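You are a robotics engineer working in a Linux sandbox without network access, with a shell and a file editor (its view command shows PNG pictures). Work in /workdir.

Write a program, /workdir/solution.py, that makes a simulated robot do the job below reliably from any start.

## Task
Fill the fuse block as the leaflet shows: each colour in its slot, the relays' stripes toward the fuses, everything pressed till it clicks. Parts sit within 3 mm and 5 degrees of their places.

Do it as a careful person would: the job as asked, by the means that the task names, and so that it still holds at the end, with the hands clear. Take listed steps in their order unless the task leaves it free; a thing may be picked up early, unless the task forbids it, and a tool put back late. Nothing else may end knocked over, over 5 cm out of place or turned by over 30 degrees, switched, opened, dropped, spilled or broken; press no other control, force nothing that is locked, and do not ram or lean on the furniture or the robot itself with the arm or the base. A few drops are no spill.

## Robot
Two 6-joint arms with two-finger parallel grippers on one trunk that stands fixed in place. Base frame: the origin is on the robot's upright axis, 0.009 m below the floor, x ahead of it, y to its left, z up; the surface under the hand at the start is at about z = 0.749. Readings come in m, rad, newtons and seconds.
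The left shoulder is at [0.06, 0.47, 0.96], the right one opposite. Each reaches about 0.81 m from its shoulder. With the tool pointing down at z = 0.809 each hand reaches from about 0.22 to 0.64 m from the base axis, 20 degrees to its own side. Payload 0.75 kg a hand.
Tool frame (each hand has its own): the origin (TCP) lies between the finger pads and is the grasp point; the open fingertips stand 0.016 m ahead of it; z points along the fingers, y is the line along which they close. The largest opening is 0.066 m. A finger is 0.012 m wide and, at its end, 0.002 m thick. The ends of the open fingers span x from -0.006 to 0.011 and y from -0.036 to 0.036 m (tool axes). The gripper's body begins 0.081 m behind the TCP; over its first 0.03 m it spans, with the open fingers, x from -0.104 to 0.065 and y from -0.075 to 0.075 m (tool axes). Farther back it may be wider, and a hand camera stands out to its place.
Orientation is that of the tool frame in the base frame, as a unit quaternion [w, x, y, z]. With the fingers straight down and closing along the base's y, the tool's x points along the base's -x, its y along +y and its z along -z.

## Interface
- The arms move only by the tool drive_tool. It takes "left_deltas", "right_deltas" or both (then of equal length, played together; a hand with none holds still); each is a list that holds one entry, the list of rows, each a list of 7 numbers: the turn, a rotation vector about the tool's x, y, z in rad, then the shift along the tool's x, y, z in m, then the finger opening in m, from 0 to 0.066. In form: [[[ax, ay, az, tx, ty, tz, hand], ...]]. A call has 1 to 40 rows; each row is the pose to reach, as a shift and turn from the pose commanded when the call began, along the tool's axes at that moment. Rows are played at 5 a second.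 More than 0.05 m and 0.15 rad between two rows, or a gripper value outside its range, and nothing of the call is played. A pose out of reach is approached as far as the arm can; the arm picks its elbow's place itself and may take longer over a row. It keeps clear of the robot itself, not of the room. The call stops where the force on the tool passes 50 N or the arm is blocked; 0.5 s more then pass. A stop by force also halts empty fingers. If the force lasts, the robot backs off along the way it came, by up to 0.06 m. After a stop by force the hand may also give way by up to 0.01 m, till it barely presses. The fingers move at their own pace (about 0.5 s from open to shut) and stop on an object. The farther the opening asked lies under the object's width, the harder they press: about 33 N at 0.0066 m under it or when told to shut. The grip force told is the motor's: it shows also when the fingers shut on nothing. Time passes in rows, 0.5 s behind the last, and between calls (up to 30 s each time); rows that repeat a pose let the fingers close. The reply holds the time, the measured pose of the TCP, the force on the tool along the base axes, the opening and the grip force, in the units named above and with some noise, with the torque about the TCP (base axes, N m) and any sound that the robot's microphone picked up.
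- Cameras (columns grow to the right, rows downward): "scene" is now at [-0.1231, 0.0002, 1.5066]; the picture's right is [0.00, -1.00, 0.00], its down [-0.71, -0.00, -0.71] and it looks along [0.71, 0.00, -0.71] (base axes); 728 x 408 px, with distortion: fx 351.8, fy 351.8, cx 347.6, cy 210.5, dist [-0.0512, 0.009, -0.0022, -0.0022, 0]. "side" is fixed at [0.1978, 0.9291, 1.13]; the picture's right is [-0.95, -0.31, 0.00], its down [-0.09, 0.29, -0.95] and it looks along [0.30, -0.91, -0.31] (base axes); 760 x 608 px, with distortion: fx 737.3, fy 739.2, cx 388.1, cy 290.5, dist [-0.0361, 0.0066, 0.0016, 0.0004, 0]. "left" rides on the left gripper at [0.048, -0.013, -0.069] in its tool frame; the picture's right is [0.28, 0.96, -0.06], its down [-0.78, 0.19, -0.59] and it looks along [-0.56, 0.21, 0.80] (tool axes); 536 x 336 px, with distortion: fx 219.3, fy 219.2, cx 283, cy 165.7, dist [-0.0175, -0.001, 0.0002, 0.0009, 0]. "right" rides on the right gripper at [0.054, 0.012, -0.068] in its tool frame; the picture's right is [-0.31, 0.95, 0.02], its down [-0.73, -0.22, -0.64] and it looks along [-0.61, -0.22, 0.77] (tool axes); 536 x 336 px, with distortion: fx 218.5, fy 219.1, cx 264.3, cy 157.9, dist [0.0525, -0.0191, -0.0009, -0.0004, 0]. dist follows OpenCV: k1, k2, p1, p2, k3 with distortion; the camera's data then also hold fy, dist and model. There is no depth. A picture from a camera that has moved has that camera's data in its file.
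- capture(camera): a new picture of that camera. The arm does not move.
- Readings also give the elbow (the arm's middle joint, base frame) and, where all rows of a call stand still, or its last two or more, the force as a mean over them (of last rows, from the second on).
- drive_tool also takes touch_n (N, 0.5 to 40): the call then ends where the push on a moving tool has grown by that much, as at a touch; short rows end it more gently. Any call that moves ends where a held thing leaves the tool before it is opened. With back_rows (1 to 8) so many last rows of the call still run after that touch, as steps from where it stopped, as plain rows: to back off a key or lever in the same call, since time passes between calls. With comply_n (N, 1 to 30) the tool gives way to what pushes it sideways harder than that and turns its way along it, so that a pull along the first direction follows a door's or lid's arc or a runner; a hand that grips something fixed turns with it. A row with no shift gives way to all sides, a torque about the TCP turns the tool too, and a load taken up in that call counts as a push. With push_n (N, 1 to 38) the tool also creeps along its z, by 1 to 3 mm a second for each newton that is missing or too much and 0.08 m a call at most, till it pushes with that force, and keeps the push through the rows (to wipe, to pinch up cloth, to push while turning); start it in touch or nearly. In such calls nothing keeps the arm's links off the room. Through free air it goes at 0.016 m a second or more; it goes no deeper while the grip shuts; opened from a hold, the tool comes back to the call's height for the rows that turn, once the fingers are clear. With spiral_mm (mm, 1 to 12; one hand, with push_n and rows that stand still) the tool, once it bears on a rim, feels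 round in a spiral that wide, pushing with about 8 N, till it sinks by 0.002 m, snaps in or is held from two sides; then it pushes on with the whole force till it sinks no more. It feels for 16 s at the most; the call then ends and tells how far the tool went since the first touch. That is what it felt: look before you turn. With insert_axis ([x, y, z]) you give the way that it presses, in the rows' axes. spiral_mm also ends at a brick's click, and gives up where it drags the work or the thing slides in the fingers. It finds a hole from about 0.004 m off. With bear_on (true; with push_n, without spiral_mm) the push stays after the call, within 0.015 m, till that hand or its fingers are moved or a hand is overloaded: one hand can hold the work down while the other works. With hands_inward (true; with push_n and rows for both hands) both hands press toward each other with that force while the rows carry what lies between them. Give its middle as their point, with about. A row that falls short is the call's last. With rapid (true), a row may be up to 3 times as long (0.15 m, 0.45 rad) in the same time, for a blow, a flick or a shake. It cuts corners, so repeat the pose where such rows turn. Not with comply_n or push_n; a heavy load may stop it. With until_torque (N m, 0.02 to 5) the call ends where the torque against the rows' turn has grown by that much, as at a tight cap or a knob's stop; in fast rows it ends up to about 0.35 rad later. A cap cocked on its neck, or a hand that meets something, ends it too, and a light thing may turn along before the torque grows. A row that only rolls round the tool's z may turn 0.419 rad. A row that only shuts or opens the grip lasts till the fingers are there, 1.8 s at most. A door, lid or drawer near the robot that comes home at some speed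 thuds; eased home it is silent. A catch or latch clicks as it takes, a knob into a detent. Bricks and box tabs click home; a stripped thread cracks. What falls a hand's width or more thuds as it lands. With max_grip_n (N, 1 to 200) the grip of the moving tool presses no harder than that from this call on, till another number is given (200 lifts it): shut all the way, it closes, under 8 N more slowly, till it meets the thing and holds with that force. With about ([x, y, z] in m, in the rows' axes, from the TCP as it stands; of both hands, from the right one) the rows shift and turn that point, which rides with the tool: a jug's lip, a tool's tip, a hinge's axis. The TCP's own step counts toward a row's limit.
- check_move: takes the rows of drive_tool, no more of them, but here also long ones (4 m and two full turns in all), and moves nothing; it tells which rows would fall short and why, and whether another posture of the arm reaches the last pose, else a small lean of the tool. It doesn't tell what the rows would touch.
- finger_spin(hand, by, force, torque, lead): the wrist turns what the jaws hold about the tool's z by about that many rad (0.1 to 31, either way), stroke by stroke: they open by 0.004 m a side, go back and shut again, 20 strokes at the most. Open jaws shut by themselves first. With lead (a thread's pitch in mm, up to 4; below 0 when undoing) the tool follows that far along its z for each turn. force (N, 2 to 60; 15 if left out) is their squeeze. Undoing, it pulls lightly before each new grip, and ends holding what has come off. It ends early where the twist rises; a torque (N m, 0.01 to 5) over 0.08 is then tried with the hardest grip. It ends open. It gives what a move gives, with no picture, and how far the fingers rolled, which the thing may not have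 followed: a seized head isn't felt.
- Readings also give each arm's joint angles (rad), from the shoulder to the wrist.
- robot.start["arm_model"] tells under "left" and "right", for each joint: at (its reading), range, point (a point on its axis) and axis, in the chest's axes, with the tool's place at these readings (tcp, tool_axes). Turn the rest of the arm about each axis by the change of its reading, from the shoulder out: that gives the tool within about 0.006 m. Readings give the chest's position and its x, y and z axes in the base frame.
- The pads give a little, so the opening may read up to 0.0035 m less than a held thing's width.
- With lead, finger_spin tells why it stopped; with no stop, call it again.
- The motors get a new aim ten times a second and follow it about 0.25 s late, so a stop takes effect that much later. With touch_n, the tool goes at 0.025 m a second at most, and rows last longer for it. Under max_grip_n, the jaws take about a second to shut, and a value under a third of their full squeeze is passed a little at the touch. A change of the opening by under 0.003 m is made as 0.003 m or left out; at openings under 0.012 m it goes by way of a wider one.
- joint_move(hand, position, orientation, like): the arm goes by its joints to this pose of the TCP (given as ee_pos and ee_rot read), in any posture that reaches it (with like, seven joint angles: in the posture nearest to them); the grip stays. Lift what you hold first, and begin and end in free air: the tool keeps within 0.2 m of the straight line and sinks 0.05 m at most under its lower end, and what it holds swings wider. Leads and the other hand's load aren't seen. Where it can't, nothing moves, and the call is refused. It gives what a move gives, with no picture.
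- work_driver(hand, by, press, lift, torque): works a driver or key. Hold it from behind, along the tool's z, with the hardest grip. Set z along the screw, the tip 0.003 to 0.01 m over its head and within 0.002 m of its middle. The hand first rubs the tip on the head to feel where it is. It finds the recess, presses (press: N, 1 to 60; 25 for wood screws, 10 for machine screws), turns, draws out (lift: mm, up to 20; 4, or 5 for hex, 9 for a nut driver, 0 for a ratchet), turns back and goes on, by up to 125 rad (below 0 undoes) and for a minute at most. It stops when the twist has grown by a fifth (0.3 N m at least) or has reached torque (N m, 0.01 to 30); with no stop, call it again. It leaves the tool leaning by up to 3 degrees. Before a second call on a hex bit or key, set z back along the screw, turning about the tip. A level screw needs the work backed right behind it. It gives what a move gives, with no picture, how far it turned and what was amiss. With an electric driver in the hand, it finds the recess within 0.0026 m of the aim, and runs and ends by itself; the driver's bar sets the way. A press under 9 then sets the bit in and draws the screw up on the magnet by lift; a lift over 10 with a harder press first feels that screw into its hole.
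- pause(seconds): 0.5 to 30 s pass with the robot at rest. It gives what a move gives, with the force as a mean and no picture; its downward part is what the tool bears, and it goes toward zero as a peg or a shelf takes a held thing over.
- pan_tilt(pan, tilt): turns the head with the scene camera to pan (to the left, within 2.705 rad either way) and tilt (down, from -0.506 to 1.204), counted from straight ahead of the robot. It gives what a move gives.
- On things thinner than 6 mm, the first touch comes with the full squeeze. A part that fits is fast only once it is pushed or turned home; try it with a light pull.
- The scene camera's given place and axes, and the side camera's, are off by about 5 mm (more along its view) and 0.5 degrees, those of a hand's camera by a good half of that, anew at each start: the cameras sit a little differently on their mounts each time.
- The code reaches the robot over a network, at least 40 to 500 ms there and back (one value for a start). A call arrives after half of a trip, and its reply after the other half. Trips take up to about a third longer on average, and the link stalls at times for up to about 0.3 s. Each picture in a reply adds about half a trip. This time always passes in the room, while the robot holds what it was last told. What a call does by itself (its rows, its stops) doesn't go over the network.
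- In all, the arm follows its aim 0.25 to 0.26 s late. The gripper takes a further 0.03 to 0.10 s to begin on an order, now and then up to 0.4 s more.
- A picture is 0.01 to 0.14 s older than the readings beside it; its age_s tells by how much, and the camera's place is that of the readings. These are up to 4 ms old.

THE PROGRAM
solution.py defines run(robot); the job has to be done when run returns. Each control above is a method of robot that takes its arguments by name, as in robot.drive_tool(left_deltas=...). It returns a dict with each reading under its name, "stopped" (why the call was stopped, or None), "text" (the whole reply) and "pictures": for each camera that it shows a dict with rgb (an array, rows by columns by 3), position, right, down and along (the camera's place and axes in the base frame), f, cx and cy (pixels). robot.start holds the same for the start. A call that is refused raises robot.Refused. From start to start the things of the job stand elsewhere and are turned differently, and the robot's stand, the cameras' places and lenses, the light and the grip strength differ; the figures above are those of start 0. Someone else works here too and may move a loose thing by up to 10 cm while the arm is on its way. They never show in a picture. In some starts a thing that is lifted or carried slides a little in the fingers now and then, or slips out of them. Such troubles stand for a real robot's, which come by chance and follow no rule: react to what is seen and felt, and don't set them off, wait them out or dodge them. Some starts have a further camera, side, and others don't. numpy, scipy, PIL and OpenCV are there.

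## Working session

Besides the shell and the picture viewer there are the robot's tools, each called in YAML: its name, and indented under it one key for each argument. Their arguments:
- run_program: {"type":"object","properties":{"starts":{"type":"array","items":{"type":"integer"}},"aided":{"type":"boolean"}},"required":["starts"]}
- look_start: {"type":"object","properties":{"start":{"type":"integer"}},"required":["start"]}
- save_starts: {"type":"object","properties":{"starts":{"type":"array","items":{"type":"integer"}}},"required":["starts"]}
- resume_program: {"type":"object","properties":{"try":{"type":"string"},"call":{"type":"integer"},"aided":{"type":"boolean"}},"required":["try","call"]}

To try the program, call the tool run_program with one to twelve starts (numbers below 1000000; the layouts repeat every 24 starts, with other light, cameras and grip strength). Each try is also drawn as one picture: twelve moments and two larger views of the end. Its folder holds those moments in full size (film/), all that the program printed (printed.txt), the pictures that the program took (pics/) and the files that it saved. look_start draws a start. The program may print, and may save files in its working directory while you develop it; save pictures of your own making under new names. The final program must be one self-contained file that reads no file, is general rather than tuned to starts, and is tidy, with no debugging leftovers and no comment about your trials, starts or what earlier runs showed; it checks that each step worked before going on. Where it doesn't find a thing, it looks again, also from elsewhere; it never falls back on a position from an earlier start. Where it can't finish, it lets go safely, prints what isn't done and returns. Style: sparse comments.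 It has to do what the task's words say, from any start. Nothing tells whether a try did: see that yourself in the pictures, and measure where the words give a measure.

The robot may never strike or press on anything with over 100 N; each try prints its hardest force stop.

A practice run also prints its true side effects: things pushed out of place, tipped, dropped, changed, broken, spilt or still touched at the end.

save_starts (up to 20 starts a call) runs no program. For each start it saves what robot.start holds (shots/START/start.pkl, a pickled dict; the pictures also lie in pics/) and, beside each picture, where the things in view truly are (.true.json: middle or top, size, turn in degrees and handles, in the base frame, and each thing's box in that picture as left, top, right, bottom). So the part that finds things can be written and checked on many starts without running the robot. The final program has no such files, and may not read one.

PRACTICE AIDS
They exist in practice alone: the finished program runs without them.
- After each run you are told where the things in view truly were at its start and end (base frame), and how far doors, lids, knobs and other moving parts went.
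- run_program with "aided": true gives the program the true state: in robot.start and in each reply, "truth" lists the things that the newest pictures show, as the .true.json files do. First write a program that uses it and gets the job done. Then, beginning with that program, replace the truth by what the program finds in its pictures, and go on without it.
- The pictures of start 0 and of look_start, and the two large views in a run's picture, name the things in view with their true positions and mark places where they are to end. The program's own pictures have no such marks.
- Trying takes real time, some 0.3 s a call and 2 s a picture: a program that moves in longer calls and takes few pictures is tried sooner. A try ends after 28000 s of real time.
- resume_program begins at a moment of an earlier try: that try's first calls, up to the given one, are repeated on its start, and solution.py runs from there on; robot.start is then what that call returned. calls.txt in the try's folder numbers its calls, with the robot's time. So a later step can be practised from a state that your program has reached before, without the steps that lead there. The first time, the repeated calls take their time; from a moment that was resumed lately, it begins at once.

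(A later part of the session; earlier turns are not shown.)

```bash
cd /workdir && cat src/20_arm.py && cat src/60_plan.py
```

```text
# ---------------------------------------------------------------- the arms

UPPER_ARM, FOREARM, HAND = np.hypot(0.3, 0.05955), 0.3, 0.1997
ELBOW_BEND = np.arctan2(0.05955, 0.3)
TOOL_AXES = np.array([[0, 0, 1.], [0, 1, 0], [-1, 0, 0]])
JOINTS = [0, 1, 3, 4, 5, 6]
TICK = 2 * np.pi / 4096
OPEN, REACH = 0.066, 0.815
# Spread of an arm's unknown errors: joint zeros, camera mount, base, elbow axis, wrist axis.
ARM_SPREAD = np.r_[[0.014] * 3, [0.04] * 3, [0.003] * 3, [0.005] * 3,
                   [0.0025] * 3, [0.003] * 2, [0.002] * 4]
STIFFNESS = np.array([150, 215, 236, 65, 70, 30])
PAD_MIDDLE = np.array([0, 0, 0.011])
SAG = np.array([0, 2.0, 2.0, 8, 7, 0]) * 1e-3
STICK = np.array([5, 4.9, 5.5, 4.5, 3.8, 5.5]) * 1e-3
STICK_PER_LOAD = np.array([0, 0.9, 0.9, 0, 0, 0]) * 1e-3
# A finger's sections: z, least and most x, inner and outer y.
FINGER = np.array([(16, -5, 6, 0, 1), (-23, -17, 19, 3, 21), (-45, -26, 27, 4, 28), (-81, -24, 24, 5, 28)]) * MM


def finger_points(depths, across=2):
    sections = np.array([np.interp(depths, FINGER[::-1, 0], column) for column in FINGER[::-1].T]).T
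    return np.concatenate([grid(np.linspace(a, b, across), (c, d), [z]) for z, a, b, c, d in sections])


FINGER_BALLS = np.r_[np.insert(finger_points(np.arange(16, -9, -4) * MM, 3), 3, 0, 1),
                     np.insert(finger_points(np.array([-15, -23, -33, -45, -60]) * MM, 4), 3, 0.002, 1)]
HAND_BALLS = np.r_[grid((-17, 8), np.linspace(-66, 66, 9), [-91], [15]), grid([-101], (-18, 0, 18), [-97], [5]),
                   grid([-109], (-18, 18), [-117], [5]), grid((-85, -50, -12), [0], [-118], [25]),
                   [(30, 0, -88, 12), (0, 0, -160, 40)]] * MM + [0, 0, 0, 0.004]


class Trouble(Exception):
    """A step did not work."""


class Arm:
    """Kinematics and motion; makes up for the joints' sag and friction."""

    def __init__(self, robot, name):
        self.robot, self.name = robot, name
        self.side = -1 if name == "left" else 1
        model = robot.start["arm_model"][name]
        self.shoulder = np.array(model["point"][1]) + robot.start["chest position"]
        self.low, self.high = np.array(model["range"])[JOINTS].T
        self.error = np.zeros(len(ARM_SPREAD))
        self.way, self.trim = np.zeros(6), np.zeros(6)
        self.grip, self.parked, self.clicked, self.hold = OPEN, False, False, None
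        self.read(robot.start)
        self.aim, self.in_step = self.q, False
        self.mount = inv(self.nominal(self.q)) @ View(robot.start["pictures"][name]).given

    def chain(self, q, error=np.zeros(len(ARM_SPREAD))):
        """The joints' points and axes, and the tool's pose."""
        s, o, q = self.side, self.shoulder + error[12:15], np.moveaxis(q + error[:6], -1, 0)
        base = rot([*error[15:17], 0]) @ rot_z(s * q[0])
        elbow = o + (base @ rot_y(q[1] + ELBOW_BEND))[..., 2] * UPPER_ARM * (1 + error[19])
        fore = base @ rot_y(q[1] + q[2] - np.pi / 2) @ rot_z(error[17])
        wrist = elbow + fore[..., 0] * FOREARM * (1 + error[20])
        rolled = fore @ rot_x(s * q[3]) @ rot_z(error[18])
        hand = rolled @ rot_y(q[4]) @ rot_x(s * q[5])
        axes = s * UP, base[..., 1], base[..., 1], s * fore[..., 0], rolled[..., 1], s * hand[..., 0]
        return (o, o, elbow, wrist, wrist, wrist), axes, pose(hand @ TOOL_AXES, wrist + hand[..., 0] * HAND)

    def nominal(self, q):
        return self.chain(q)[2]

    def tool(self, q=None, error=None):
        return self.chain(self.q if q is None else q, self.error if error is None else error)[2]

    def eye(self, error=None):
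        """The camera's pose in the tool frame."""
        return self.mount @ nudge((self.error if error is None else error)[6:12])

    def rates(self, q, point=None):
        """Speed of a point on the tool, and the tool's spin, for each joint."""
        points, axes, tool = map(np.array, self.chain(q))
        return np.r_[np.cross(axes, (tool[:3, 3] if point is None else point) - points).T, axes.T]

    def load(self, q):
        """Gravity's torque on the joints."""
        p, axes, tool = map(np.array, self.chain(q))
        torque = np.zeros(6)
        for mass, centre, n in ((1.156, p[1] + 0.68 * (p[2] - p[1]), 2), (1.42, p[2] + 0.6 * (p[3] - p[2]), 3),
                                (0.8, p[3] + 0.095 * tool[:3, 2] - 0.019 * tool[:3, 0], 6)):
            lever = centre - p[:n]
            torque[:n] += 9.81 * mass * (lever[:, 0] * axes[:n, 1] - lever[:, 1] * axes[:n, 0])
        return torque

    def joints(self, T):
        """The joint readings that go with a reading of the tool's pose."""
        w = T[..., :3, 3] - T[..., :3, 2] * HAND - self.shoulder
        a, b = UPPER_ARM, FOREARM
        d = np.clip(norm(w), 0.05, a + b - 1e-6)
        q1 = np.arctan2(norm(w[..., :2]), w[..., 2]) - np.arccos((a * a + d * d - b * b) / (2 * a * d)) - ELBOW_BEND
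        q2 = np.pi - np.arccos((a * a + b * b - d * d) / (2 * a * b)) + ELBOW_BEND
        M = rot_y(np.pi / 2 - q1 - q2) @ rot_z(-heading(w)) @ T[..., :3, :3] @ TOOL_AXES.T
        return np.stack([self.side * heading(w), q1, q2, self.side * np.arctan2(M[..., 1, 0], -M[..., 2, 0]),
                         np.arccos(np.clip(M[..., 0, 0], -1, 1)), self.side * np.arctan2(M[..., 0, 1], M[..., 0, 2])], -1)

    def slack(self, q):
        """How far a posture is from the joints' ends, a straight elbow and a straight wrist (rad)."""
        ends = np.minimum(q - self.low, self.high - q).min(-1)
        return np.minimum(ends, np.minimum((q[..., 2] - ELBOW_BEND - 0.1) / 4, (q[..., 4] - 0.1) / 2))

    def solve(self, T, rounds=2):
        """The joint readings at which the tool truly is at T; they have no slack if it can't get there."""
        aim = shifted(T, -self.error[12:15])
        for _ in range(rounds):
            aim = aim @ inv(self.tool(self.joints(aim) - self.error[:6])) @ T
        return self.joints(aim) - self.error[:6]

    def lean_to_reach(self, T):
        """Poses turned about the pads just so far that the wrist comes within reach, and by how much."""
        point = apply(T, PAD_MIDDLE)
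        back, home = T[:, :3, 3] - T[:, :3, 2] * HAND - point, self.shoulder + self.error[12:15] - point
        axis, angle = unit(np.cross(back, home)), np.zeros(len(T))
        for _ in range(5):
            wrist = back * np.cos(angle)[:, None] + np.cross(axis, back) * np.sin(angle)[:, None]
            bend = np.clip(np.arccos(unit(wrist - home)[:, 2]) - ELBOW_BEND - self.high[1] - self.error[1] + 0.025, 0.14, 1)
            reach = UPPER_ARM * np.cos(bend) + np.sqrt(FOREARM ** 2 - (UPPER_ARM * np.sin(bend)) ** 2)
            allowed = (norm(back) ** 2 + norm(home) ** 2 - reach ** 2) / (2 * norm(back) * norm(home))
            angle = np.maximum(0, np.arccos((unit(back) * unit(home)).sum(1)) - np.arccos(np.clip(allowed, -1, 1)))
        R = Rotation.from_rotvec(axis * angle[:, None]).as_matrix() @ T[:, :3, :3]
        return pose(R, point - R @ PAD_MIDDLE), angle

    def strength(self, q):
        """How hard it can push down before the shoulder's command meets the joint's end (N)."""
        return (self.high[1] - q[..., 1]) * STIFFNESS[1] / norm((self.nominal(q)[..., :3, 3] - self.shoulder)[..., :2])

    def body(self, q, opening, held=()):
        """Balls that make up the hand, what it holds and the forearm: centres and radii."""
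        points, _, tool = self.chain(q, self.error)
        lens = [[*apply(self.eye(), [0, 0, -0.008]), 0.02]]
        balls = np.r_[FINGER_BALLS, FINGER_BALLS * [1, -1, 1, 1], HAND_BALLS, lens, np.pad(np.reshape(held, (-1, 3)), ((0, 0), (0, 1)))]
        sides = np.pad(np.repeat([0.5, -0.5], len(FINGER_BALLS)), (0, len(balls) - 2 * len(FINGER_BALLS)))
        hand = apply(tool, balls[:, :3]) + np.multiply.outer(opening, sides)[..., None] * tool[..., None, :3, 1]
        fore = points[3][..., None, :] + (points[2] - points[3])[..., None, :] * np.linspace(0, 0.75, 6)[:, None]
        return np.concatenate([hand, fore], -2), np.r_[balls[:, 3], [0.04] * 6]

    def read(self, reply):
        n = self.name
        q = np.array(reply[n + "_joint angles"])[JOINTS]
        J = self.rates(q)[:3]
        miss = reply[n + "_ee_pos"] - self.nominal(q)[:3, 3]
        self.q = q + J.T @ np.linalg.solve(J @ J.T + 0.05 * np.eye(3), miss)
        self.width = reply[n + "_gripper_width"]

    def command(self, q, way=0):
        """What to ask of the motors so that joints moving this way come to rest at q."""
        load = self.load(q)
        return q + self.trim - SAG * load + way * (STICK + STICK_PER_LOAD * abs(load))

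    def restart(self, q):
        """A joint move, after which the commanded posture is known exactly."""
        q = np.clip(self.command(q), self.low + 0.002, self.high - 0.002)
        T = self.nominal(q)
        x, y, z, w = Rotation.from_matrix(T[:3, :3]).as_quat().tolist()
        try:
            self.read(self.robot.joint_move(hand=self.name, position=T[:3, 3].tolist(), orientation=[w, x, y, z],
                                            like=np.insert(q, 2, 0).tolist()))
        except self.robot.Refused:
            return
        self.aim, self.way, self.in_step = q, np.zeros(6), True

    def send(self, aims, **options):
        """Plays commanded postures; returns the reply."""
        aims = np.clip(aims, self.low + 0.002, self.high - 0.002)
        for i in range(0, len(aims), 40):
            start = self.nominal(self.aim)
            poses = [self.nominal(q) for q in aims[i:i + 40]]
            steps = np.array([gap(a, b) for a, b in zip([start] + poses, poses)])
            if norm(steps[:, :3]).max() > 0.048 or norm(steps[:, 3:]).max() > 0.14:
                options["rapid"] = True
            rows = [np.roll(gap(start, T), 3).tolist() + [float(self.grip)] for T in poses]
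            self.reply = self.robot.drive_tool(**{self.name + "_deltas": [rows]}, **options)
            self.read(self.reply)
            self.aim = aims[i:i + 40][-1]
            self.clicked |= any(sound in self.reply["text"] for sound in ("snap", "click"))
            self.in_step &= "out of reach" not in self.reply["text"]
            if self.reply["stopped"] or "now the measured" in self.reply["text"]:
                for arm in (self, self.partner):
                    arm.aim, arm.in_step = arm.q, False
                break
        return self.reply

    def follow(self, path, push=0.0, **options):
        """Plays postures to be reached, with a downward push on top (N)."""
        aims, q = [], self.q
        for target in path:
            moved = abs(target - q) > 0.55 * TICK
            self.way = np.where(moved, np.sign(target - q), self.way * 0.6)
            q = np.where(moved, target, q)
            aims.append(self.command(target, self.way) - min(push, self.strength(target)) * self.rates(target)[2] / STIFFNESS)
        return self.send(aims, **options)

    def posture(self, T):
        """The joint readings for a pose, leaning it into reach."""
        q = self.solve(self.lean_to_reach(T.reshape(-1, 4, 4))[0].reshape(T.shape))
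        if self.slack(q).min() < 0:
            raise Trouble("out of reach")
        return q

    def line(self, T, step=0.012, **options):
        """Moves the tool straight to T."""
        start = self.tool()
        x = gap(start, T)
        n = int(np.ceil(max(norm(x[:3]), norm(x[3:]) * 0.15) / step * 1.5)) + 1
        path = self.posture(np.array([start @ nudge(x * np.sin(np.pi / 2 * (i + 1) / n)) for i in range(n)]))
        if abs(path[-1] - self.q).max() > 2:
            raise Trouble("the wrist would have to flip")
        return self.follow(path, **options)

    def settle(self, T, tolerance, tries, step=0.012, leeway=0.002):
        """Moves to T and takes out what the joints fall short by; the height may stay off by the leeway."""
        T = self.tool(self.posture(T))
        for _ in range(tries):
            self.line(T, step)
            miss = T[:3, 3] - self.tool()[:3, 3]
            note("    settle", mm(miss))
            miss[2] *= abs(miss[2]) > leeway
            if norm(miss) < tolerance:
                break
            T = shifted(self.tool(), miss * [1, 1, 0.7])
            self.trim = self.trim + 0.3 * np.linalg.pinv(self.rates(self.q)[:3], 0.05) @ np.clip(miss, -0.003, 0.003)

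    def bear_down(self, forces):
        """Pushes harder and harder, until something clicks."""
        for force in forces:
            if self.clicked or self.follow([self.q] * 2, force)["stopped"]:
                break
            note("  press", force, mm(self.hold.height() if self.hold else self.tool()[2, 3]), self.reply[self.name + "_contact_force"], self.clicked)

    def rise(self, by):
        self.line(shifted(self.tool(), UP * by))

    def relax(self):
        """Takes the push off."""
        self.way = np.zeros(6)
        self.follow([self.q])

    def swing(self, postures, pace=1.0):
        """Moves by the joints through these postures."""
        knots, self.trim = np.array([self.q] + list(postures)), np.zeros(6)
        cost = [max(abs(b - a).max() / 0.3, norm(self.rates(a)[3:] @ (b - a)) / 0.3, norm(self.rates(b)[3:] @ (b - a)) / 0.3,
                    norm(self.rates(a)[:3] @ (b - a)) / 0.07, norm(self.rates(b)[:3] @ (b - a)) / 0.07, 1e-6) / pace
                for a, b in zip(knots, knots[1:])]
        at = np.r_[0, np.cumsum(cost)]
        n = int(np.ceil(at[-1] + 2))
        speed = np.minimum(1, np.minimum(np.arange(1, n + 1) / 2, (np.arange(n, 0, -1) - 0.7) / 2.5))
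        times = np.cumsum(speed) / speed.sum() * at[-1]
        reply = self.follow(np.array([np.interp(times, at, k) for k in knots.T]).T)
        if reply["stopped"]:
            raise Trouble(reply["stopped"])
        if not self.in_step or abs(self.q - knots[-1]).max() > 0.15:
            self.restart(knots[-1])

    def jaws(self, opening, **options):
        self.grip = opening
        return self.send([self.aim], **options)


def tool_turn(direction, tilt, camera_on_top=True):
    """Fingers leaning from straight down toward a direction."""
    flip = np.diag([1., -1, -1]) if camera_on_top else np.diag([-1., 1, -1])
    return rot_z(direction) @ rot_y(-tilt) @ flip


# ---------------------------------------------------------------- choosing grips and stopovers

PAD = np.array([(x, 0, z) for x, z in grid(np.arange(-9, 10), np.arange(3.5, 16)) if abs(x - 0.5) < 10.6 - 0.32 * z]) * MM
SLANTS = np.array([0, 10, 20, 28, 34, 38, 41, 44, 47, 50, 54, 60, 70, 80, 90, 100, 110, 120, 128, 135, 142, 160, 180])
PLAIN_SLANTS = 0, 20, 38, 44, 50, 70, 90, 110, 135
STOPOVER, AWKWARD, HOPELESS = 4, 12, 30
PICK_GAPS, SEAT_GAP = (0.006, 0.013), (0.004,)
SEAT_LEAN, MOST_TILT = 11 * DEG, 63 * DEG
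# The tool's poses in a part's frame; the plain ones are a few that stand for all.
Grips = collections.namedtuple("Grips", "poses width cost firm plain")
Take = collections.namedtuple("Take", "cost arm approach opening grip width firm askew")


def pinch(frame, face, width, across, along, firm=True, slants=SLANTS):
    """Grips that close along a frame's y on two faces."""
    slants, offsets = np.r_[slants, -slants[1:]], grid(across, [0], along) * MM
    turns = np.concatenate([tool_turn(0, slants * DEG, on_top) for on_top in (True, False)])[:, None]
    poses = pose(turns, offsets - turns @ PAD_MIDDLE).reshape(-1, 4, 4)
    pad = apply(poses, PAD)[..., ::2]
    touch = ramp((face - abs(pad)).min(-1), -0.5 * MM, 0.5 * MM)
    middle = (pad * touch[..., None]).sum(1) / (touch.sum(1, keepdims=True) + 1e-6)
    cost = 2.5 * (1 - touch.sum(1) / touch.sum(1).max()) + 120 * abs(middle[:, 0]) + 50 * abs(middle[:, 1] + 0.002 * firm)
    plain = np.outer(np.tile(np.isin(abs(slants), PLAIN_SLANTS), 2), np.arange(len(offsets)) == norm(offsets).argmin())
    return Grips(frame @ poses, np.full(len(cost), width), cost + 3 * (not firm), np.full(len(cost), firm), plain.ravel())


@functools.cache
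def grips_of(kind):
    """Every way to hold a kind of part: by its sides, or less firmly between its top and the blades' tips."""
    x, y, z = kind.half
    endways, length = pose(rot_x(np.pi / 2), -UP * kind.travel / 2), 2 * z + kind.travel
    if kind is FUSE:
        sets = [pinch(pose(rot_z(np.pi / 2)), (y, z), 2 * x, np.arange(-4, 4.1, 1), (-4, -1, 2, 5)),
                pinch(pose(), (x, z), 2 * y, [0], (-1, 2, 5))]
        sets += [pinch(endways @ pose(rot_y(flip), [side, 0, 0]), (0.004, 0.002), length, (-2, 0, 2), np.arange(1, 5),
                       False, SLANTS[:10]) for side in (-0.007, 0.007) for flip in (0, np.pi)]
    elif kind is RELAY:
        sets = [pinch(pose(rot_z(a)), (x, z), 2 * y, (-8, -4, 0, 4, 8), (-1, 3, 7)) for a in (0, np.pi / 2)]
    else:
        sets = [pinch(pose(rot_z(a)), (0.003, z), 2 * y, (-3, 0, 3), (0.1 * z / MM, 0.5 * z / MM))
                for a in np.arange(0, 180, 15) * DEG]
    if kind in (RELAY, CAN):
        sets += [pinch(endways @ pose(rot_y(a)), (0.009, 0.009), length, (-3, 0, 3), (-4,), False, SLANTS[:11])
                 for a in np.arange(4) * np.pi / 2]
    return Grips(*map(np.concatenate, zip(*sets)))


def grips_askew(part):
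    """Grips from all round, however they meet the faces; they only serve to shift a part as it lies."""
    sets = []
    for yaw in np.arange(0, 180, 7.5) * DEG:
        frame = inv(part.T) @ pose(rot_z(yaw), part.T[:3, 3])
        x, y, z = apply(inv(frame), part.kind.shape.points).T
        y = y[abs(x) < 0.008]
        sets.append(pinch(frame @ pose(p=[0, (y.max() + y.min()) / 2, 0]), (0.008, z.max()), np.ptp(y), (-3, 0, 3),
                          z.max() / MM * np.array([0, 0.3, 0.6]), False, np.arange(0, 58, 4)))
    grips = Grips(*map(np.concatenate, zip(*sets)))
    return grips._replace(cost=grips.cost + 2)


def effort(rig, arm, T, width, boxes, lean, gaps, pushing=False):
    """What it costs to have the tool at these poses, leaning by up to `lean` if it must: costs, poses, openings."""
    cost, opening = np.full(len(T), np.inf), width + gaps[0]
    T, angle = arm.lean_to_reach(T)
    i = np.flatnonzero((angle <= lean) & (T[:, 2, 2] < -np.cos(MOST_TILT)))
    q = arm.solve(T[i])
    slack = np.minimum(arm.slack(q), arm.slack(arm.solve(shifted(T[i], UP * 0.03))))
    i, q, slack = i[slack > 0.01], q[slack > 0.01], slack[slack > 0.01]
    room = 1
    for play in gaps * (len(i) > 0):
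        span = np.minimum(width[i] * (1 + np.sin(angle[i])) + play, OPEN)
        room = np.minimum(room, rig.clearance(arm.body(q, span), boxes, rig.table - SUPPORT_GIVE, 0.008))
        price = np.interp(room, [-0.003, 0, 0.003, 0.008], [15, 2.5, 0.2, 0], np.inf) + 150 * (gaps[-1] - play)
        price += 15 * angle[i] + ramp(slack, 0.15, 0.01) + 2.5 * pushing * ramp(arm.strength(q), 35, 10)
        opening[i], cost[i] = np.where(price < cost[i], span, opening[i]), np.minimum(price, cost[i])
    return cost, T, opening


def resting(kind):
    """The turns in which a part can be set down, and the risk of each."""
    sides = {FUSE: (0, 180), RELAY: (0, 90, 180, 270), CAN: range(0, 360, 30), CAP: ()}[kind]
    faces = [(rot_x(np.pi / 2) @ rot_z(roll * DEG), 0) for roll in sides] + [(np.eye(3), 6 * (kind is RELAY))] * (kind in (RELAY, CAP))
    yaws = np.arange(0, 360, 30 if kind.round else 20) * DEG
    return np.concatenate([rot_z(yaws) @ R for R, _ in faces]), np.repeat([risk for _, risk in faces], len(yaws))


def homes_of(seat):
    return pose(p=SEATS[seat] + UP * SOCKETS[seat].half[2]) @ SOCKETS[seat].same


class Route:
    """The ways into a seat once the earlier ones are filled, straight or by way of a free spot on the table."""

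    def __init__(self, rig, seat, earlier=(), haste=0):
        self.rig, self.kind, self.seat, self.grips = rig, SOCKETS[seat], seat, grips_of(SOCKETS[seat])
        self.homes, self.haste, self.takes = homes_of(seat), haste, {}
        self.neighbours = [SOCKETS[other].body.boxes(rig.block() @ homes_of(other)[0])[0] for other in earlier]
        self.finish = {arm: self.seating(arm, self.grips).min(0) + self.grips.cost for arm in rig.arms}

    def efforts(self, arm, places, grips, wanted, lean=0.0, gaps=(0.012,), but=None):
        """The cost of each wanted pair of a place of the part and a grip."""
        down = places[:, 2, :3] @ grips.poses[:, :3, 2].T < -np.cos(MOST_TILT)
        i, j = np.nonzero(wanted & down)
        cost, boxes = np.full(down.shape, np.inf), self.rig.obstacles(but) + self.neighbours
        for k in np.array_split(np.arange(len(i)), len(i) // 700 + 1):
            T = places[i[k]] @ grips.poses[j[k]]
            cost[i[k], j[k]] = effort(self.rig, arm, T, grips.width[j[k]], boxes, lean, gaps, gaps is SEAT_GAP)[0]
        return cost

    def seating(self, arm, grips):
        cost = self.efforts(arm, self.rig.block() @ self.homes, grips, grips.firm & (grips.cost < 2.5), SEAT_LEAN, SEAT_GAP)
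        return cost + 1.5 * (1 - unit(apply(grips.poses, arm.eye()[:3, 3]))[:, 2])

    def stopovers(self):
        """Poses on the table and what the rest of the way costs from each."""
        rig, grips = self.rig, self.grips
        spots = grid(np.arange(0.27, 0.46, 0.01), np.arange(-0.2, 0.21, 0.01), [rig.table + 0.01])
        room = rig.clearance((spots[:, None], np.zeros(1)), rig.obstacles(), 0, 0.065)
        spot = spots[np.argmax(6 * room - np.max([norm(spots - arm.shoulder) for arm in rig.arms], 0))]
        turns, risk = resting(self.kind)
        places = pose(turns, spot)
        places[:, 2, 3] = rig.table - (turns[:, 2] @ self.kind.shape.corners.T).min(1)
        onward = HOPELESS + np.random.rand(len(places))
        for arm, finish in self.finish.items():
            cost = self.efforts(arm, places, grips, self.promising(places, grips, finish)) + finish
            onward = np.minimum(onward, cost.min(1))
        moves = np.hstack([(self.efforts(arm, places, grips, grips.plain) + grips.cost / 2)[:, grips.plain] for arm in rig.arms])
        for _ in range(3):
            onward = np.minimum(onward, (moves + (moves.T + onward + risk + STOPOVER).min(1)).min(1))
        return places, onward + risk + STOPOVER

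    def promising(self, places, grips, cost):
        """For each place, some of the cheaper grips that keep the fingertips off the table."""
        tips = apply(grips.poses, finger_points(FINGER[:1, 0]))
        fit = (np.einsum("pi,gti->pgt", places[:, 2, :3], tips).min(2) + places[:, 2, 3:] > self.rig.table) & np.isfinite(cost)
        fit &= places[:, 2, :3] @ grips.poses[:, :3, 2].T < -0.6
        return fit & (np.where(fit, cost, np.inf).argsort(1).argsort(1) < 15000 // len(places))

    def stopovers_for(self, part, askew):
        places, onward = self.stopovers
        alike = places[:, 2, :3] @ part.T[2, :3]
        return places, onward + self.haste + 100 * askew * (alike.max() - alike)

    def best_take(self, part, askew):
        grips = grips_askew(part) if askew else self.grips
        lean, options = (20 if self.kind is RELAY and not askew else 7) * DEG, []
        takes = {arm: self.efforts(arm, part.T[None], grips, True, lean, PICK_GAPS, part)[0] for arm in self.rig.arms}
        for arm, take in takes.items():
            take += sum(2 * ramp(norm((grips.poses - failed)[:, :3, :3]).max(1), 0.3, 0) for failed in part.failed)
            options.append((take + (np.inf if askew else self.finish[arm]), arm))
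        if min(cost.min() for cost, _ in options) > min((take + grips.cost).min() for take in takes.values()) + STOPOVER:
            places, onward = self.stopovers_for(part, askew)
            best = np.argsort(onward)[:60]
            for arm, take in takes.items():
                put = self.efforts(arm, places[best], grips, self.promising(places[best], grips, take + grips.cost))
                options.append(((put + onward[best, None]).min(0) + take + grips.cost, arm))
        cost, arm = min(options, key=lambda option: option[0].min())
        i = cost.argmin()
        _, T, opening = effort(self.rig, arm, part.T @ grips.poses[[i]], grips.width[[i]], self.rig.obstacles(part), lean, PICK_GAPS)
        return Take(cost[i], arm, inv(part.T) @ T[0], opening[0], grips.poses[i], grips.width[i], grips.firm[i], askew)

    def start(self, part):
        """The best way to take a part."""
        if part not in self.takes:
            takes = [self.best_take(part, False)]
            if takes[0].cost > AWKWARD:
                takes.append(self.best_take(part, True))
            self.takes[part] = min(takes, key=lambda take: take.cost)
        return self.takes[part]

    def hindrance(self, part):
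        """The loose part that is most in the way of taking this one, or None."""
        rig, others = self.rig, [other for other in self.rig.parts if other is not part]
        cost, parts, rig.parts = self.start(part).cost, rig.parts, [part]
        take = min((self.best_take(part, askew) for askew in (False, True)), key=lambda take: take.cost)
        rig.parts = parts
        if take.cost + 2 * STOPOVER < cost:
            balls = take.arm.body(take.arm.solve(part.T @ take.approach), take.opening)
            return min(others, key=lambda other: rig.clearance(balls, other.kind.shape.boxes(other.T), 0))
        return None

    def destination(self, hold, seat_allowed):
        """Where a held part goes next: its home in the block's frame, or else a pose on the table."""
        grip = Grips(*(np.array([value]) for value in (inv(hold.T), hold.take.width, 0, hold.take.firm and seat_allowed, True)))
        seating = self.seating(hold.arm, grip)[:, 0]
        if norm(gap(hold.take.grip, grip.poses[0]) / np.repeat([0.003, 0.07], 3)) < 1:
            seating = np.minimum(seating, self.seating(hold.arm, grip._replace(poses=hold.take.grip[None]))[:, 0] + 1)
        if seating.min() > STOPOVER:
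            places, onward = self.stopovers_for(hold.part, hold.take.askew)
            put = self.efforts(hold.arm, shifted(places, UP * 0.002), grip, True, 3 * DEG)[:, 0] + onward
            if put.min() < seating.min():
                return None, places[put.argmin()]
        return self.homes[seating.argmin()] if np.isfinite(seating.min()) else None, None
```

```bash
cd /workdir && cat src/70_hold.py && cat src/15_shapes.py
```

```text
# ---------------------------------------------------------------- handling a part

STEADY, SLIPPED = [0.0005, 0.0005, 0.0005, 0.003, 0.003, 0.003], [0.002, 0.0006, 0.002, 0.005, 0.02, 0.005]
PUSHES = 12, 20, 27, 33, 38, 43
ENGAGED = 0.0068  # a part that stands higher than this has not found its slots


class Hold:
    """A part in a hand; T is its pose in the tool frame."""

    def __init__(self, rig, part, take):
        self.rig, self.part, self.kind, self.take = rig, part, part.kind, take
        self.arm, self.T = take.arm, inv(take.grip)
        self.thinnest = 2 * self.kind.half.min() - 0.004 if take.askew else take.width - 0.005

    def pose(self):
        return self.arm.tool() @ self.T

    def pick(self):
        rig, arm, part, take = self.rig, self.arm, self.part, self.take
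        rig.use(arm)
        arm.grip = take.opening
        rig.go(arm, arm.posture(shifted(part.T @ take.approach, UP * 0.034)))
        view = rig.snap(arm)
        near, wide = (refine(self.kind.shape, [view], part.T, [0.0015] * 3 + [0.003] * 3, boxes=rig.fixtures(),
                             reaches=reaches, play=0.0003) for reaches in ((3, 2, 2), (7, 4, 3, 2)))
        T, share = wide if wide[1] > near[1] + 0.12 else near
        note("  hover", round(share, 2), mm(T[:3, 3] - part.T[:3, 3]), film(view, self.kind, T))
        if share < 0.3:
            raise Trouble("the part is not where it was seen")
        grasp = T @ take.approach
        arm.settle(shifted(grasp, UP * 0.018), 0.0012, 3)
        arm.settle(grasp, 0.0015, 2, 0.006, 0.001)
        arm.jaws(0.0, max_grip_n=6 if take.askew else 200)
        note("  shut", mm(arm.width - take.width), mm(gap(arm.tool(), grasp)))
        square = not take.askew and norm(gap(take.grip, take.approach)[3:]) < 0.1
        if not self.thinnest < arm.width < take.width + (0.003 if square else 0.011):
            arm.jaws(take.opening)
            arm.rise(0.04)
            raise Trouble("the grip missed")
        self.T = pose(p=(apply(inv(arm.tool()) @ grasp, PAD_MIDDLE) - PAD_MIDDLE) * [1, 0, 1]) @ self.T
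        rig.parts.remove(part)
        arm.hold = self
        arm.rise(0.045)
        self.feel()
        if not take.askew:
            self.examine(check_stripe=True)

    def leave(self, T):
        """Notes the part as loose again, at about this pose."""
        self.part.T, self.part.checked, self.part.failed, self.arm.hold = T, False, [], None
        self.rig.parts.append(self.part)

    def feel(self):
        """Checks that the part is still in the fingers."""
        rig, arm = self.rig, self.arm
        if arm.width < self.thinnest or "left the" in arm.reply["text"]:
            arm.jaws(0.0)
            if arm.width < 0.004:
                falls = shifted(self.pose(), -np.outer(np.arange(0, 0.5, 0.002), UP))
                room = rig.clearance((falls[:, None, :3, 3], np.array([self.kind.half[2]])), rig.fixtures())
                self.leave(falls[np.argmax(room < 0.003)])
                raise Trouble("the part slipped out")
            if arm.width < self.thinnest:
                self.thinnest = 0.004
                raise Trouble("the part has turned in the fingers")

    def carry(self, T):
        """Takes the part to a pose in free air."""
        self.rig.use(self.arm)
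        try:
            self.rig.go(self.arm, self.arm.posture(T @ inv(self.T)))
        finally:
            self.feel()

    def examine(self, check_stripe=False):
        """Measures how the part sits in the fingers; returns the view."""
        kind, view = self.kind, self.rig.snap(self.arm)
        views = [view.placed(self.arm.eye())]
        T, share = refine(kind.shape, views, self.T, STEADY, reaches=(5, 4, 3, 2), play=0.0002)
        if share < 0.6:
            slides = pose(p=PAD_MIDDLE) @ pose(rot_y(np.arange(-40, 41, 2.5) * DEG)) @ pose(p=-PAD_MIDDLE) @ self.T
            shifts = grid(np.arange(-8, 9), [0], np.arange(-8, 9)) * MM
            scores = rate(kind.shape, views, slides, shifts) - 8 * norm(shifts) - abs(np.linspace(-0.2, 0.2, len(slides)))[:, None]
            i, j = divmod(scores.argmax(), len(shifts))
            slid, better = refine(kind.shape, views, shifted(slides[i], shifts[j]), SLIPPED, play=0.0002)
            note("    wide", round(share, 2), round(better, 2), mm(gap(self.T, slid)))
            if better > share + 0.15:
                T, share = slid, better
        if check_stripe and kind is RELAY and share > 0.5:
            turned = T @ pose(rot_z(np.arange(4) * np.pi / 2))
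            stripes = [Part(kind, U, share, views, ()).stripe for U in turned]
            stripes[0] < max(stripes) and note("    stripes", np.round(stripes, 2))
            T = turned[np.argmax(stripes)] if max(stripes) > 0.3 and stripes[0] < -0.3 else T
        note("  held", round(share, 2), mm(T[:3, 3] - self.T[:3, 3]), (turn_of(T[:3, :3] @ self.T[:3, :3].T) / DEG).round(1), film(views[0], kind, T))
        self.T = T
        return view

    def release(self, play):
        arm = self.arm
        arm.jaws(min(OPEN, max(arm.width + 0.001, self.take.width) + play))
        arm.hold = None
        arm.rise(0.045)

    def set_down(self, place):
        arm = self.arm
        self.carry(shifted(place, UP * 0.03))
        arm.settle(shifted(place, UP * 0.006) @ inv(self.T), 0.002, 2)
        arm.line(shifted(place, -UP * 0.001) @ inv(self.T), 0.003)
        self.feel()
        note("  down", mm(self.pose()[:3, 3] - place[:3, 3]))
        self.leave(place)
        self.release(0.012)

    def height(self):
        """How far the part's body stands above the block."""
        return apply(self.pose(), -UP * self.kind.half[2])[2] - self.rig.state[2]

    def over(self, home, height):
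        """The tool's pose that has the blades' tips over their slots."""
        goal, tips = shifted(self.rig.block() @ home, UP * height), UP * self.kind.shape.corners[:, 2].min()
        T = goal @ inv(self.T)
        for _ in range(3):
            T = self.arm.lean_to_reach(T[None])[0][0]
            T = shifted(T, apply(goal, tips) - apply(T @ self.T, tips))
        return T

    def sight(self):
        """Measures the part and the block in one picture; False if the block is not where it should be."""
        view = self.examine()
        self.rig.unsettle_block(0.001)
        before = self.rig.state[:4].copy()
        count = self.rig.see_block(view, [apply(self.pose(), self.kind.shape.corners)])
        note("  block", count, round(self.rig.surprise, 1), mm(self.rig.state[:4] - before))
        return count > 0

    def tell(self, home):
        note("  height", mm(self.height() - self.kind.travel), mm(apply(inv(self.rig.block() @ home) @ self.pose(), UP * self.kind.shape.corners[:, 2].min())[:2]), self.arm.clicked)

    def feed(self, home):
        """Lowers the blades into the mouths of their slots, feeling about if need be; False if they stay on top."""
        arm, travel = self.arm, self.kind.travel
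        arm.settle(self.over(home, travel + 0.0035), 0.0007, 3)
        arm.settle(self.over(home, travel), 0.0008, 3, 0.002)
        arm.line(self.over(home, travel - 0.006), 0.002)
        self.tell(home)
        for radius, enough in ((0.0015, 0.003), (0.003, 0.002), (0.0045, 0.0012)):
            if arm.clicked or self.height() < travel - enough:
                return True
            a = np.linspace(0, 4 * np.pi, 20)
            circle = np.c_[np.cos(a), np.sin(a), 0 * a] * radius * np.minimum(1, 1.5 * np.sin(a / 4))[:, None]
            arm.follow(arm.posture(shifted(self.over(home, travel - 0.006), circle)), 1)
            self.tell(home)
        return self.height() < travel - 0.001

    def press(self):
        """Pushes the part home, turning it to and fro while its blades bind."""
        arm = self.arm
        first, step, count, free = (1, 7 * DEG, 3, 0.0035) if self.kind is CAN else (3, 2.5 * DEG, 1, 0.005)
        arm.bear_down(PUSHES[:first])
        tool, axis = arm.tool(), pose(p=self.pose()[:3, 3])
        for angle in grid(range(1, count + 1), (step, -step)).prod(1):
            if arm.clicked or self.height() < free:
                break
            arm.line(axis @ pose(rot_z(angle)) @ inv(axis) @ tool, 0.008, push=PUSHES[first - 1] * 0.7)
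            note("  TWIST", round(angle / DEG), mm(self.height()))
        arm.bear_down(PUSHES[first:5 if self.height() < ENGAGED else 3])
        arm.relax()

    def insert(self, home):
        """Puts the part into its socket, so far that it stands by itself, and lets go; True if it clicked."""
        rig, arm, travel = self.rig, self.arm, self.kind.travel
        for aside in (0, 0, 0.0012, -0.0012):
            self.carry(shifted(rig.block() @ home, UP * (travel + 0.036)))
            if not self.sight():
                rig.relocate_block(arm)
                self.carry(shifted(rig.block() @ home, UP * (travel + 0.036)))
            arm.line(self.over(home, travel + 0.009))
            self.feel()
            self.sight()
            arm.clicked = False
            if self.feed(shifted(home, [0, aside, 0])):
                self.press()
                if not arm.clicked:
                    self.feel()
                    self.examine()
                    self.tell(home)
                if arm.clicked or self.height() < ENGAGED and self.pose()[2, 2] > np.cos(12 * DEG):
                    self.release(SEAT_GAP[0])
                    return arm.clicked
            note("  FAILED", film(rig.snap(arm), self.kind, self.pose()))
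            arm.rise(0.03)
            rig.unsettle_block(0.003)
        raise Trouble("the part would not go in")


def tamp(rig, seat):
    """Presses on the top of the part in a seat with the shut fingertips; True if it clicks."""
    kind, options = SOCKETS[seat], []
    tips = np.outer(np.interp(TOOL_TURNS[:, 2, 0], (-0.05, 0.05), FINGER[0, 2:0:-1]), [1, 0, 0]) + UP * FINGER[0, 0]
    top = apply(rig.block(), SEATS[seat] + UP * 2 * kind.half[2])
    poses = pose(TOOL_TURNS, top) @ pose(p=-tips)
    for arm in rig.arms:
        cost = effort(rig, arm, shifted(poses, UP * 0.004), np.zeros(len(poses)), rig.obstacles(), 0, SEAT_GAP, True)[0]
        cost += 6 * poses[:, 2, 2] + 0.3 * abs(arm.solve(poses) - arm.q).max(1)
        options.append((cost.min(), arm, inv(rig.block()) @ poses[cost.argmin()]))
    cost, arm, touch = min(options, key=lambda option: option[0])
    if np.isinf(cost):
        return False
    rig.use(arm)
    arm.grip = OPEN / 2
    rig.go(arm, arm.posture(shifted(rig.block() @ touch, UP * (kind.travel + 0.02))))
    rig.unsettle_block(0.002)
    view = rig.snap(arm)
    count = rig.see_block(view)
    note("  TAMP", count, film(view, kind, rig.block() @ homes_of(seat)[0]))
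    arm.grip, arm.clicked = 0.0, False
    for height in (kind.travel + 0.002, ENGAGED + 0.001):
        arm.settle(shifted(rig.block() @ touch, UP * height), 0.001, 3)
    arm.line(rig.block() @ touch, 0.003)
    for force in PUSHES[1:4 if kind is FUSE else None]:
        miss = apply(inv(rig.block()) @ arm.tool(), PAD_MIDDLE) - apply(touch, PAD_MIDDLE)
        note("    tips", mm(miss))
        if arm.reply["stopped"] or (abs(miss) > [*0.6 * kind.half[:2], ENGAGED]).any():
            break
        arm.bear_down([force])
    note("  TAMPED", arm.clicked, mm(arm.tool()[:3, 3] - (rig.block() @ touch)[:3, 3]), film(rig.snap(arm), kind, rig.block() @ homes_of(seat)[0]))
    arm.relax()
    arm.rise(0.03)
    return arm.clicked


# ---------------------------------------------------------------- fitting shapes to pictures

class Shape:
    """Convex solids, as points along their edges; the first solid may hide the others."""

    def __init__(self, solids, spacing):
        self.solids = solids
        self.corners = np.concatenate(solids)
        self.planes = np.unique(ConvexHull(solids[0]).equations.round(6), axis=0)
        rows = []
        for k, corners in enumerate(solids):
            hull = ConvexHull(corners)
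            for f, g in ((f, g) for f, others in enumerate(hull.neighbors) for g in others if f < g):
                normals = hull.equations[[f, g], :3]
                if normals[0] @ normals[1] < 0.9999:
                    a, b = corners[np.intersect1d(hull.simplices[f], hull.simplices[g])]
                    n = round(norm(b - a) / spacing)
                    rows += [(a + (b - a) * (i + 0.5) / n, unit(b - a), normals, k) for i in range(n)]
        self.points, self.along, self.normals, self.solid = (np.array(column) for column in zip(*rows))
        self.sharp = (self.normals[:, 0] * self.normals[:, 1]).sum(1) < 0.8

    def weights(self, eye):
        """How well each edge point shows from these places in the shape's frame."""
        sight = unit(eye[..., None, :] - self.points)
        facing = np.einsum("...ni,nji->...nj", sight, self.normals)
        least = facing.min(-1)
        weight = np.where(least <= 0, facing.max(-1) > 0, 0.4 * self.sharp * ramp(least, 0.15, 0.4) * (self.solid == 0))
        rest = self.solid > 0
        speed = sight[..., rest, :] @ self.planes[:, :3].T + 1e-12
        time = -(self.points[rest] @ self.planes[:, :3].T + self.planes[:, 3] - 0.0003) / speed
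        enter, leave = np.where(speed < 0, time, 0).max(-1, initial=0), np.where(speed > 0, time, 9).min(-1, initial=9)
        weight[..., rest] *= enter > leave
        return weight

    def boxes(self, T):
        return [(T @ pose(p=(s.max(0) + s.min(0)) / 2), np.ptp(s, axis=0) / 2) for s in self.solids]


def slab(x, y, z):
    """A box from its limits in millimetres; a single number stands for limits to both sides."""
    return grid(*((-a, a) if np.isscalar(a) else a for a in (x, y, z))) * MM


def drum(radius, z, sides=24):
    a, z = grid(np.arange(sides) * 2 * np.pi / sides, z).T
    return np.c_[radius * np.cos(a), radius * np.sin(a), z] * MM


def in_sight(points, eye, boxes):
    clear = np.ones(np.broadcast_shapes(np.shape(points), np.shape(eye))[:-1], bool)
    for T, half in boxes:
        a = (points - T[:3, 3]) @ T[:3, :3]
        d = (eye - points) @ T[:3, :3] + 1e-12
        near, far = (-np.sign(d) * half - a) / d, (np.sign(d) * half - a) / d
        clear &= np.maximum(near.max(-1), 0.002 / norm(d)) > np.minimum(far.min(-1), 1)
    return clear


def outline(shape, view, T):
    """The edge points' pixels, normals and weights in a picture."""
    pixels = view.project(apply(T, shape.points))
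    along = view.project(apply(T, shape.points + shape.along * MM)) - pixels
    length = norm(along) * view.depth(T[..., None, :3, 3]) / view.f[0] / MM
    return pixels, unit(along[..., ::-1] * [1, -1]), shape.weights(apply(inv(T), view.T[:3, 3])) * np.clip(length, 0, 1)


def rate(shape, views, poses, shifts=np.zeros((1, 3))):
    """How much of the outline lies near edges, for each pose and each small shift of it."""
    total = 0
    for view in views:
        pixels, normals, weight = outline(shape, view, poses)
        keep = np.arange(len(poses))[:, None], np.argsort(-weight, 1)[:, :max(1, (weight > 0.2).sum(1).max())]
        pixels, normals, weight = pixels[keep].astype(np.float32), normals[keep], weight[keep].astype(np.float32)
        centre = poses[:, None, :3, 3]
        moves = (view.project(centre + shifts) - view.project(centre) + 0.5).astype(np.float32)
        h, w = view.size
        u, v = (np.clip(pixels[:, None, :, i] + moves[:, :, None, i], 0, n - 1).astype(np.int32) for i, n in enumerate((w, h)))
        layer = np.round(heading(normals) * 8 / np.pi).astype(np.int32) % 8
        near = view.edges.ravel()[(layer[:, None] * h + v) * w + u]
        total = total + (near @ weight[..., None])[..., 0] / (weight.sum(1, keepdims=True) + 1)
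    return total / 255 / len(views)


def find_edges(view, pixels, normals, reach):
    """How far along its normal each point's edge lies, and how clear it is."""
    steps = np.arange(-reach - 3, reach + 3.1, 0.5)
    across = pixels[:, None] + normals[:, None] * steps[:, None]
    aside = normals[:, None, ::-1] * [1, -1]
    colour = sample(view.lab, np.array([across - aside, across, across + aside])).mean(0)
    slope = norm(colour[:, 2:] - colour[:, :-2])
    left, s, right = slope[:, 4:-6], slope[:, 5:-5], slope[:, 6:-4]
    height = (s - np.minimum(slope[:, :-10], slope[:, 10:])) * (s >= left) * (s >= right)
    steps = steps[6:-6]
    best = np.arange(len(pixels)), (np.sqrt(np.clip(height, 0, 12)) * np.exp(-0.7 * (steps / reach) ** 2)).argmax(1)
    between = (right - left)[best] / np.maximum((2 * s - left - right)[best], 1e-3) / 4
    return steps[best[1]] + np.clip(between, -0.25, 0.25), ramp(height[best], 0.6, 2.5)


def refine(shape, views, T, spread, boxes=(), reaches=(4, 3, 2, 2), play=0.0007):
    """Pulls a pose onto the edges in the pictures; returns it with the share of its outline that was found.

    Each picture may slip by the play, and blur may make the shape seem a little larger or smaller.
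    """
    prior, swell, slips = T, 0, np.zeros((len(views), 2))
    scales = np.array([v.f[0] / max(v.depth(T[:3, 3]), 0.02) for v in views])
    stiffness = np.r_[spread, MM / np.ptp(shape.corners), np.repeat(play * scales, 2)] ** -2.0
    clear = [in_sight(apply(T, shape.points), v.T[:3, 3], boxes) for v in views]
    for reach in reaches:
        A = np.diag(stiffness)
        b = stiffness * np.r_[prior[:3, 3] - T[:3, 3], turn_of(prior[:3, :3] @ T[:3, :3].T), -swell, -slips.ravel()]
        found, total = 0, 3
        for k, view in enumerate(views):
            pixels, normals, weight = outline(shape, view, T @ pose(np.eye(3) * (1 + swell)))
            use = (weight > 0.1) & clear[k] & view.shows(pixels)
            if not use.any():
                continue
            normals, weight, points = normals[use], weight[use], apply(T, shape.points[use])
            miss, strength = find_edges(view, pixels[use] + slips[k], normals, reach)
            c, lever = (points - view.T[:3, 3]) @ view.T[:3, :3], points - T[:3, 3]
            pull = np.c_[normals, -(normals * c[:, :2]).sum(1) / c[:, 2]] @ view.T[:3, :3].T * view.f[0] / c[:, 2:]
            J = np.zeros((len(points), len(b)))
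            J[:, :7], J[:, 7 + 2 * k:9 + 2 * k] = np.c_[pull, np.cross(lever, pull), (lever * pull).sum(1)], normals
            trust = weight * strength / (1 + (miss / (0.35 * reach)) ** 2) / 0.5 ** 2
            A, b = A + J.T * trust @ J, b + J.T @ (trust * miss)
            found, total = found + weight * strength @ np.exp(-0.5 * miss ** 2), total + weight.sum()
        x = np.linalg.solve(A, b)
        T, swell, slips = pose(rot(x[3:6]) @ T[:3, :3], T[:3, 3] + x[:3]), swell + x[6], slips + x[7:].reshape(-1, 2)
    return T, found / total


def find_pattern(image, pattern, turns):
    """Where and at which turn a pattern correlates best with an image: score, pixel, turn."""
    n = int(norm(np.array(pattern.shape))) | 1
    image = cv2.copyMakeBorder(image, *[n // 2] * 4, cv2.BORDER_CONSTANT)
    centre = (np.array(pattern.shape[::-1]) - 1) / 2
    results = []
    for turn in turns:
        R = rot_z(turn)[:2, :2]
        turned = cv2.warpAffine(pattern, np.c_[R, n // 2 - R @ centre], (n, n))
        _, score, _, pixel = cv2.minMaxLoc(cv2.matchTemplate(image, turned, cv2.TM_CCORR))
        results.append((score, pixel, turn))
    return max(results)


def ground_points(z, step):
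    xs, ys = (np.arange(a, b, step) for a, b in AREA.T)
    return grid([z], ys, xs)[:, ::-1].reshape(len(ys), len(xs), 3)


def ground_plan(view, image, z, step):
    """An image of a view, redrawn on a level over the work area, and where that is seen."""
    points = ground_points(z, step)
    pixels = view.project(points)
    return sample(image, pixels), view.shows(pixels) & (view.depth(points) > 0.02)
```

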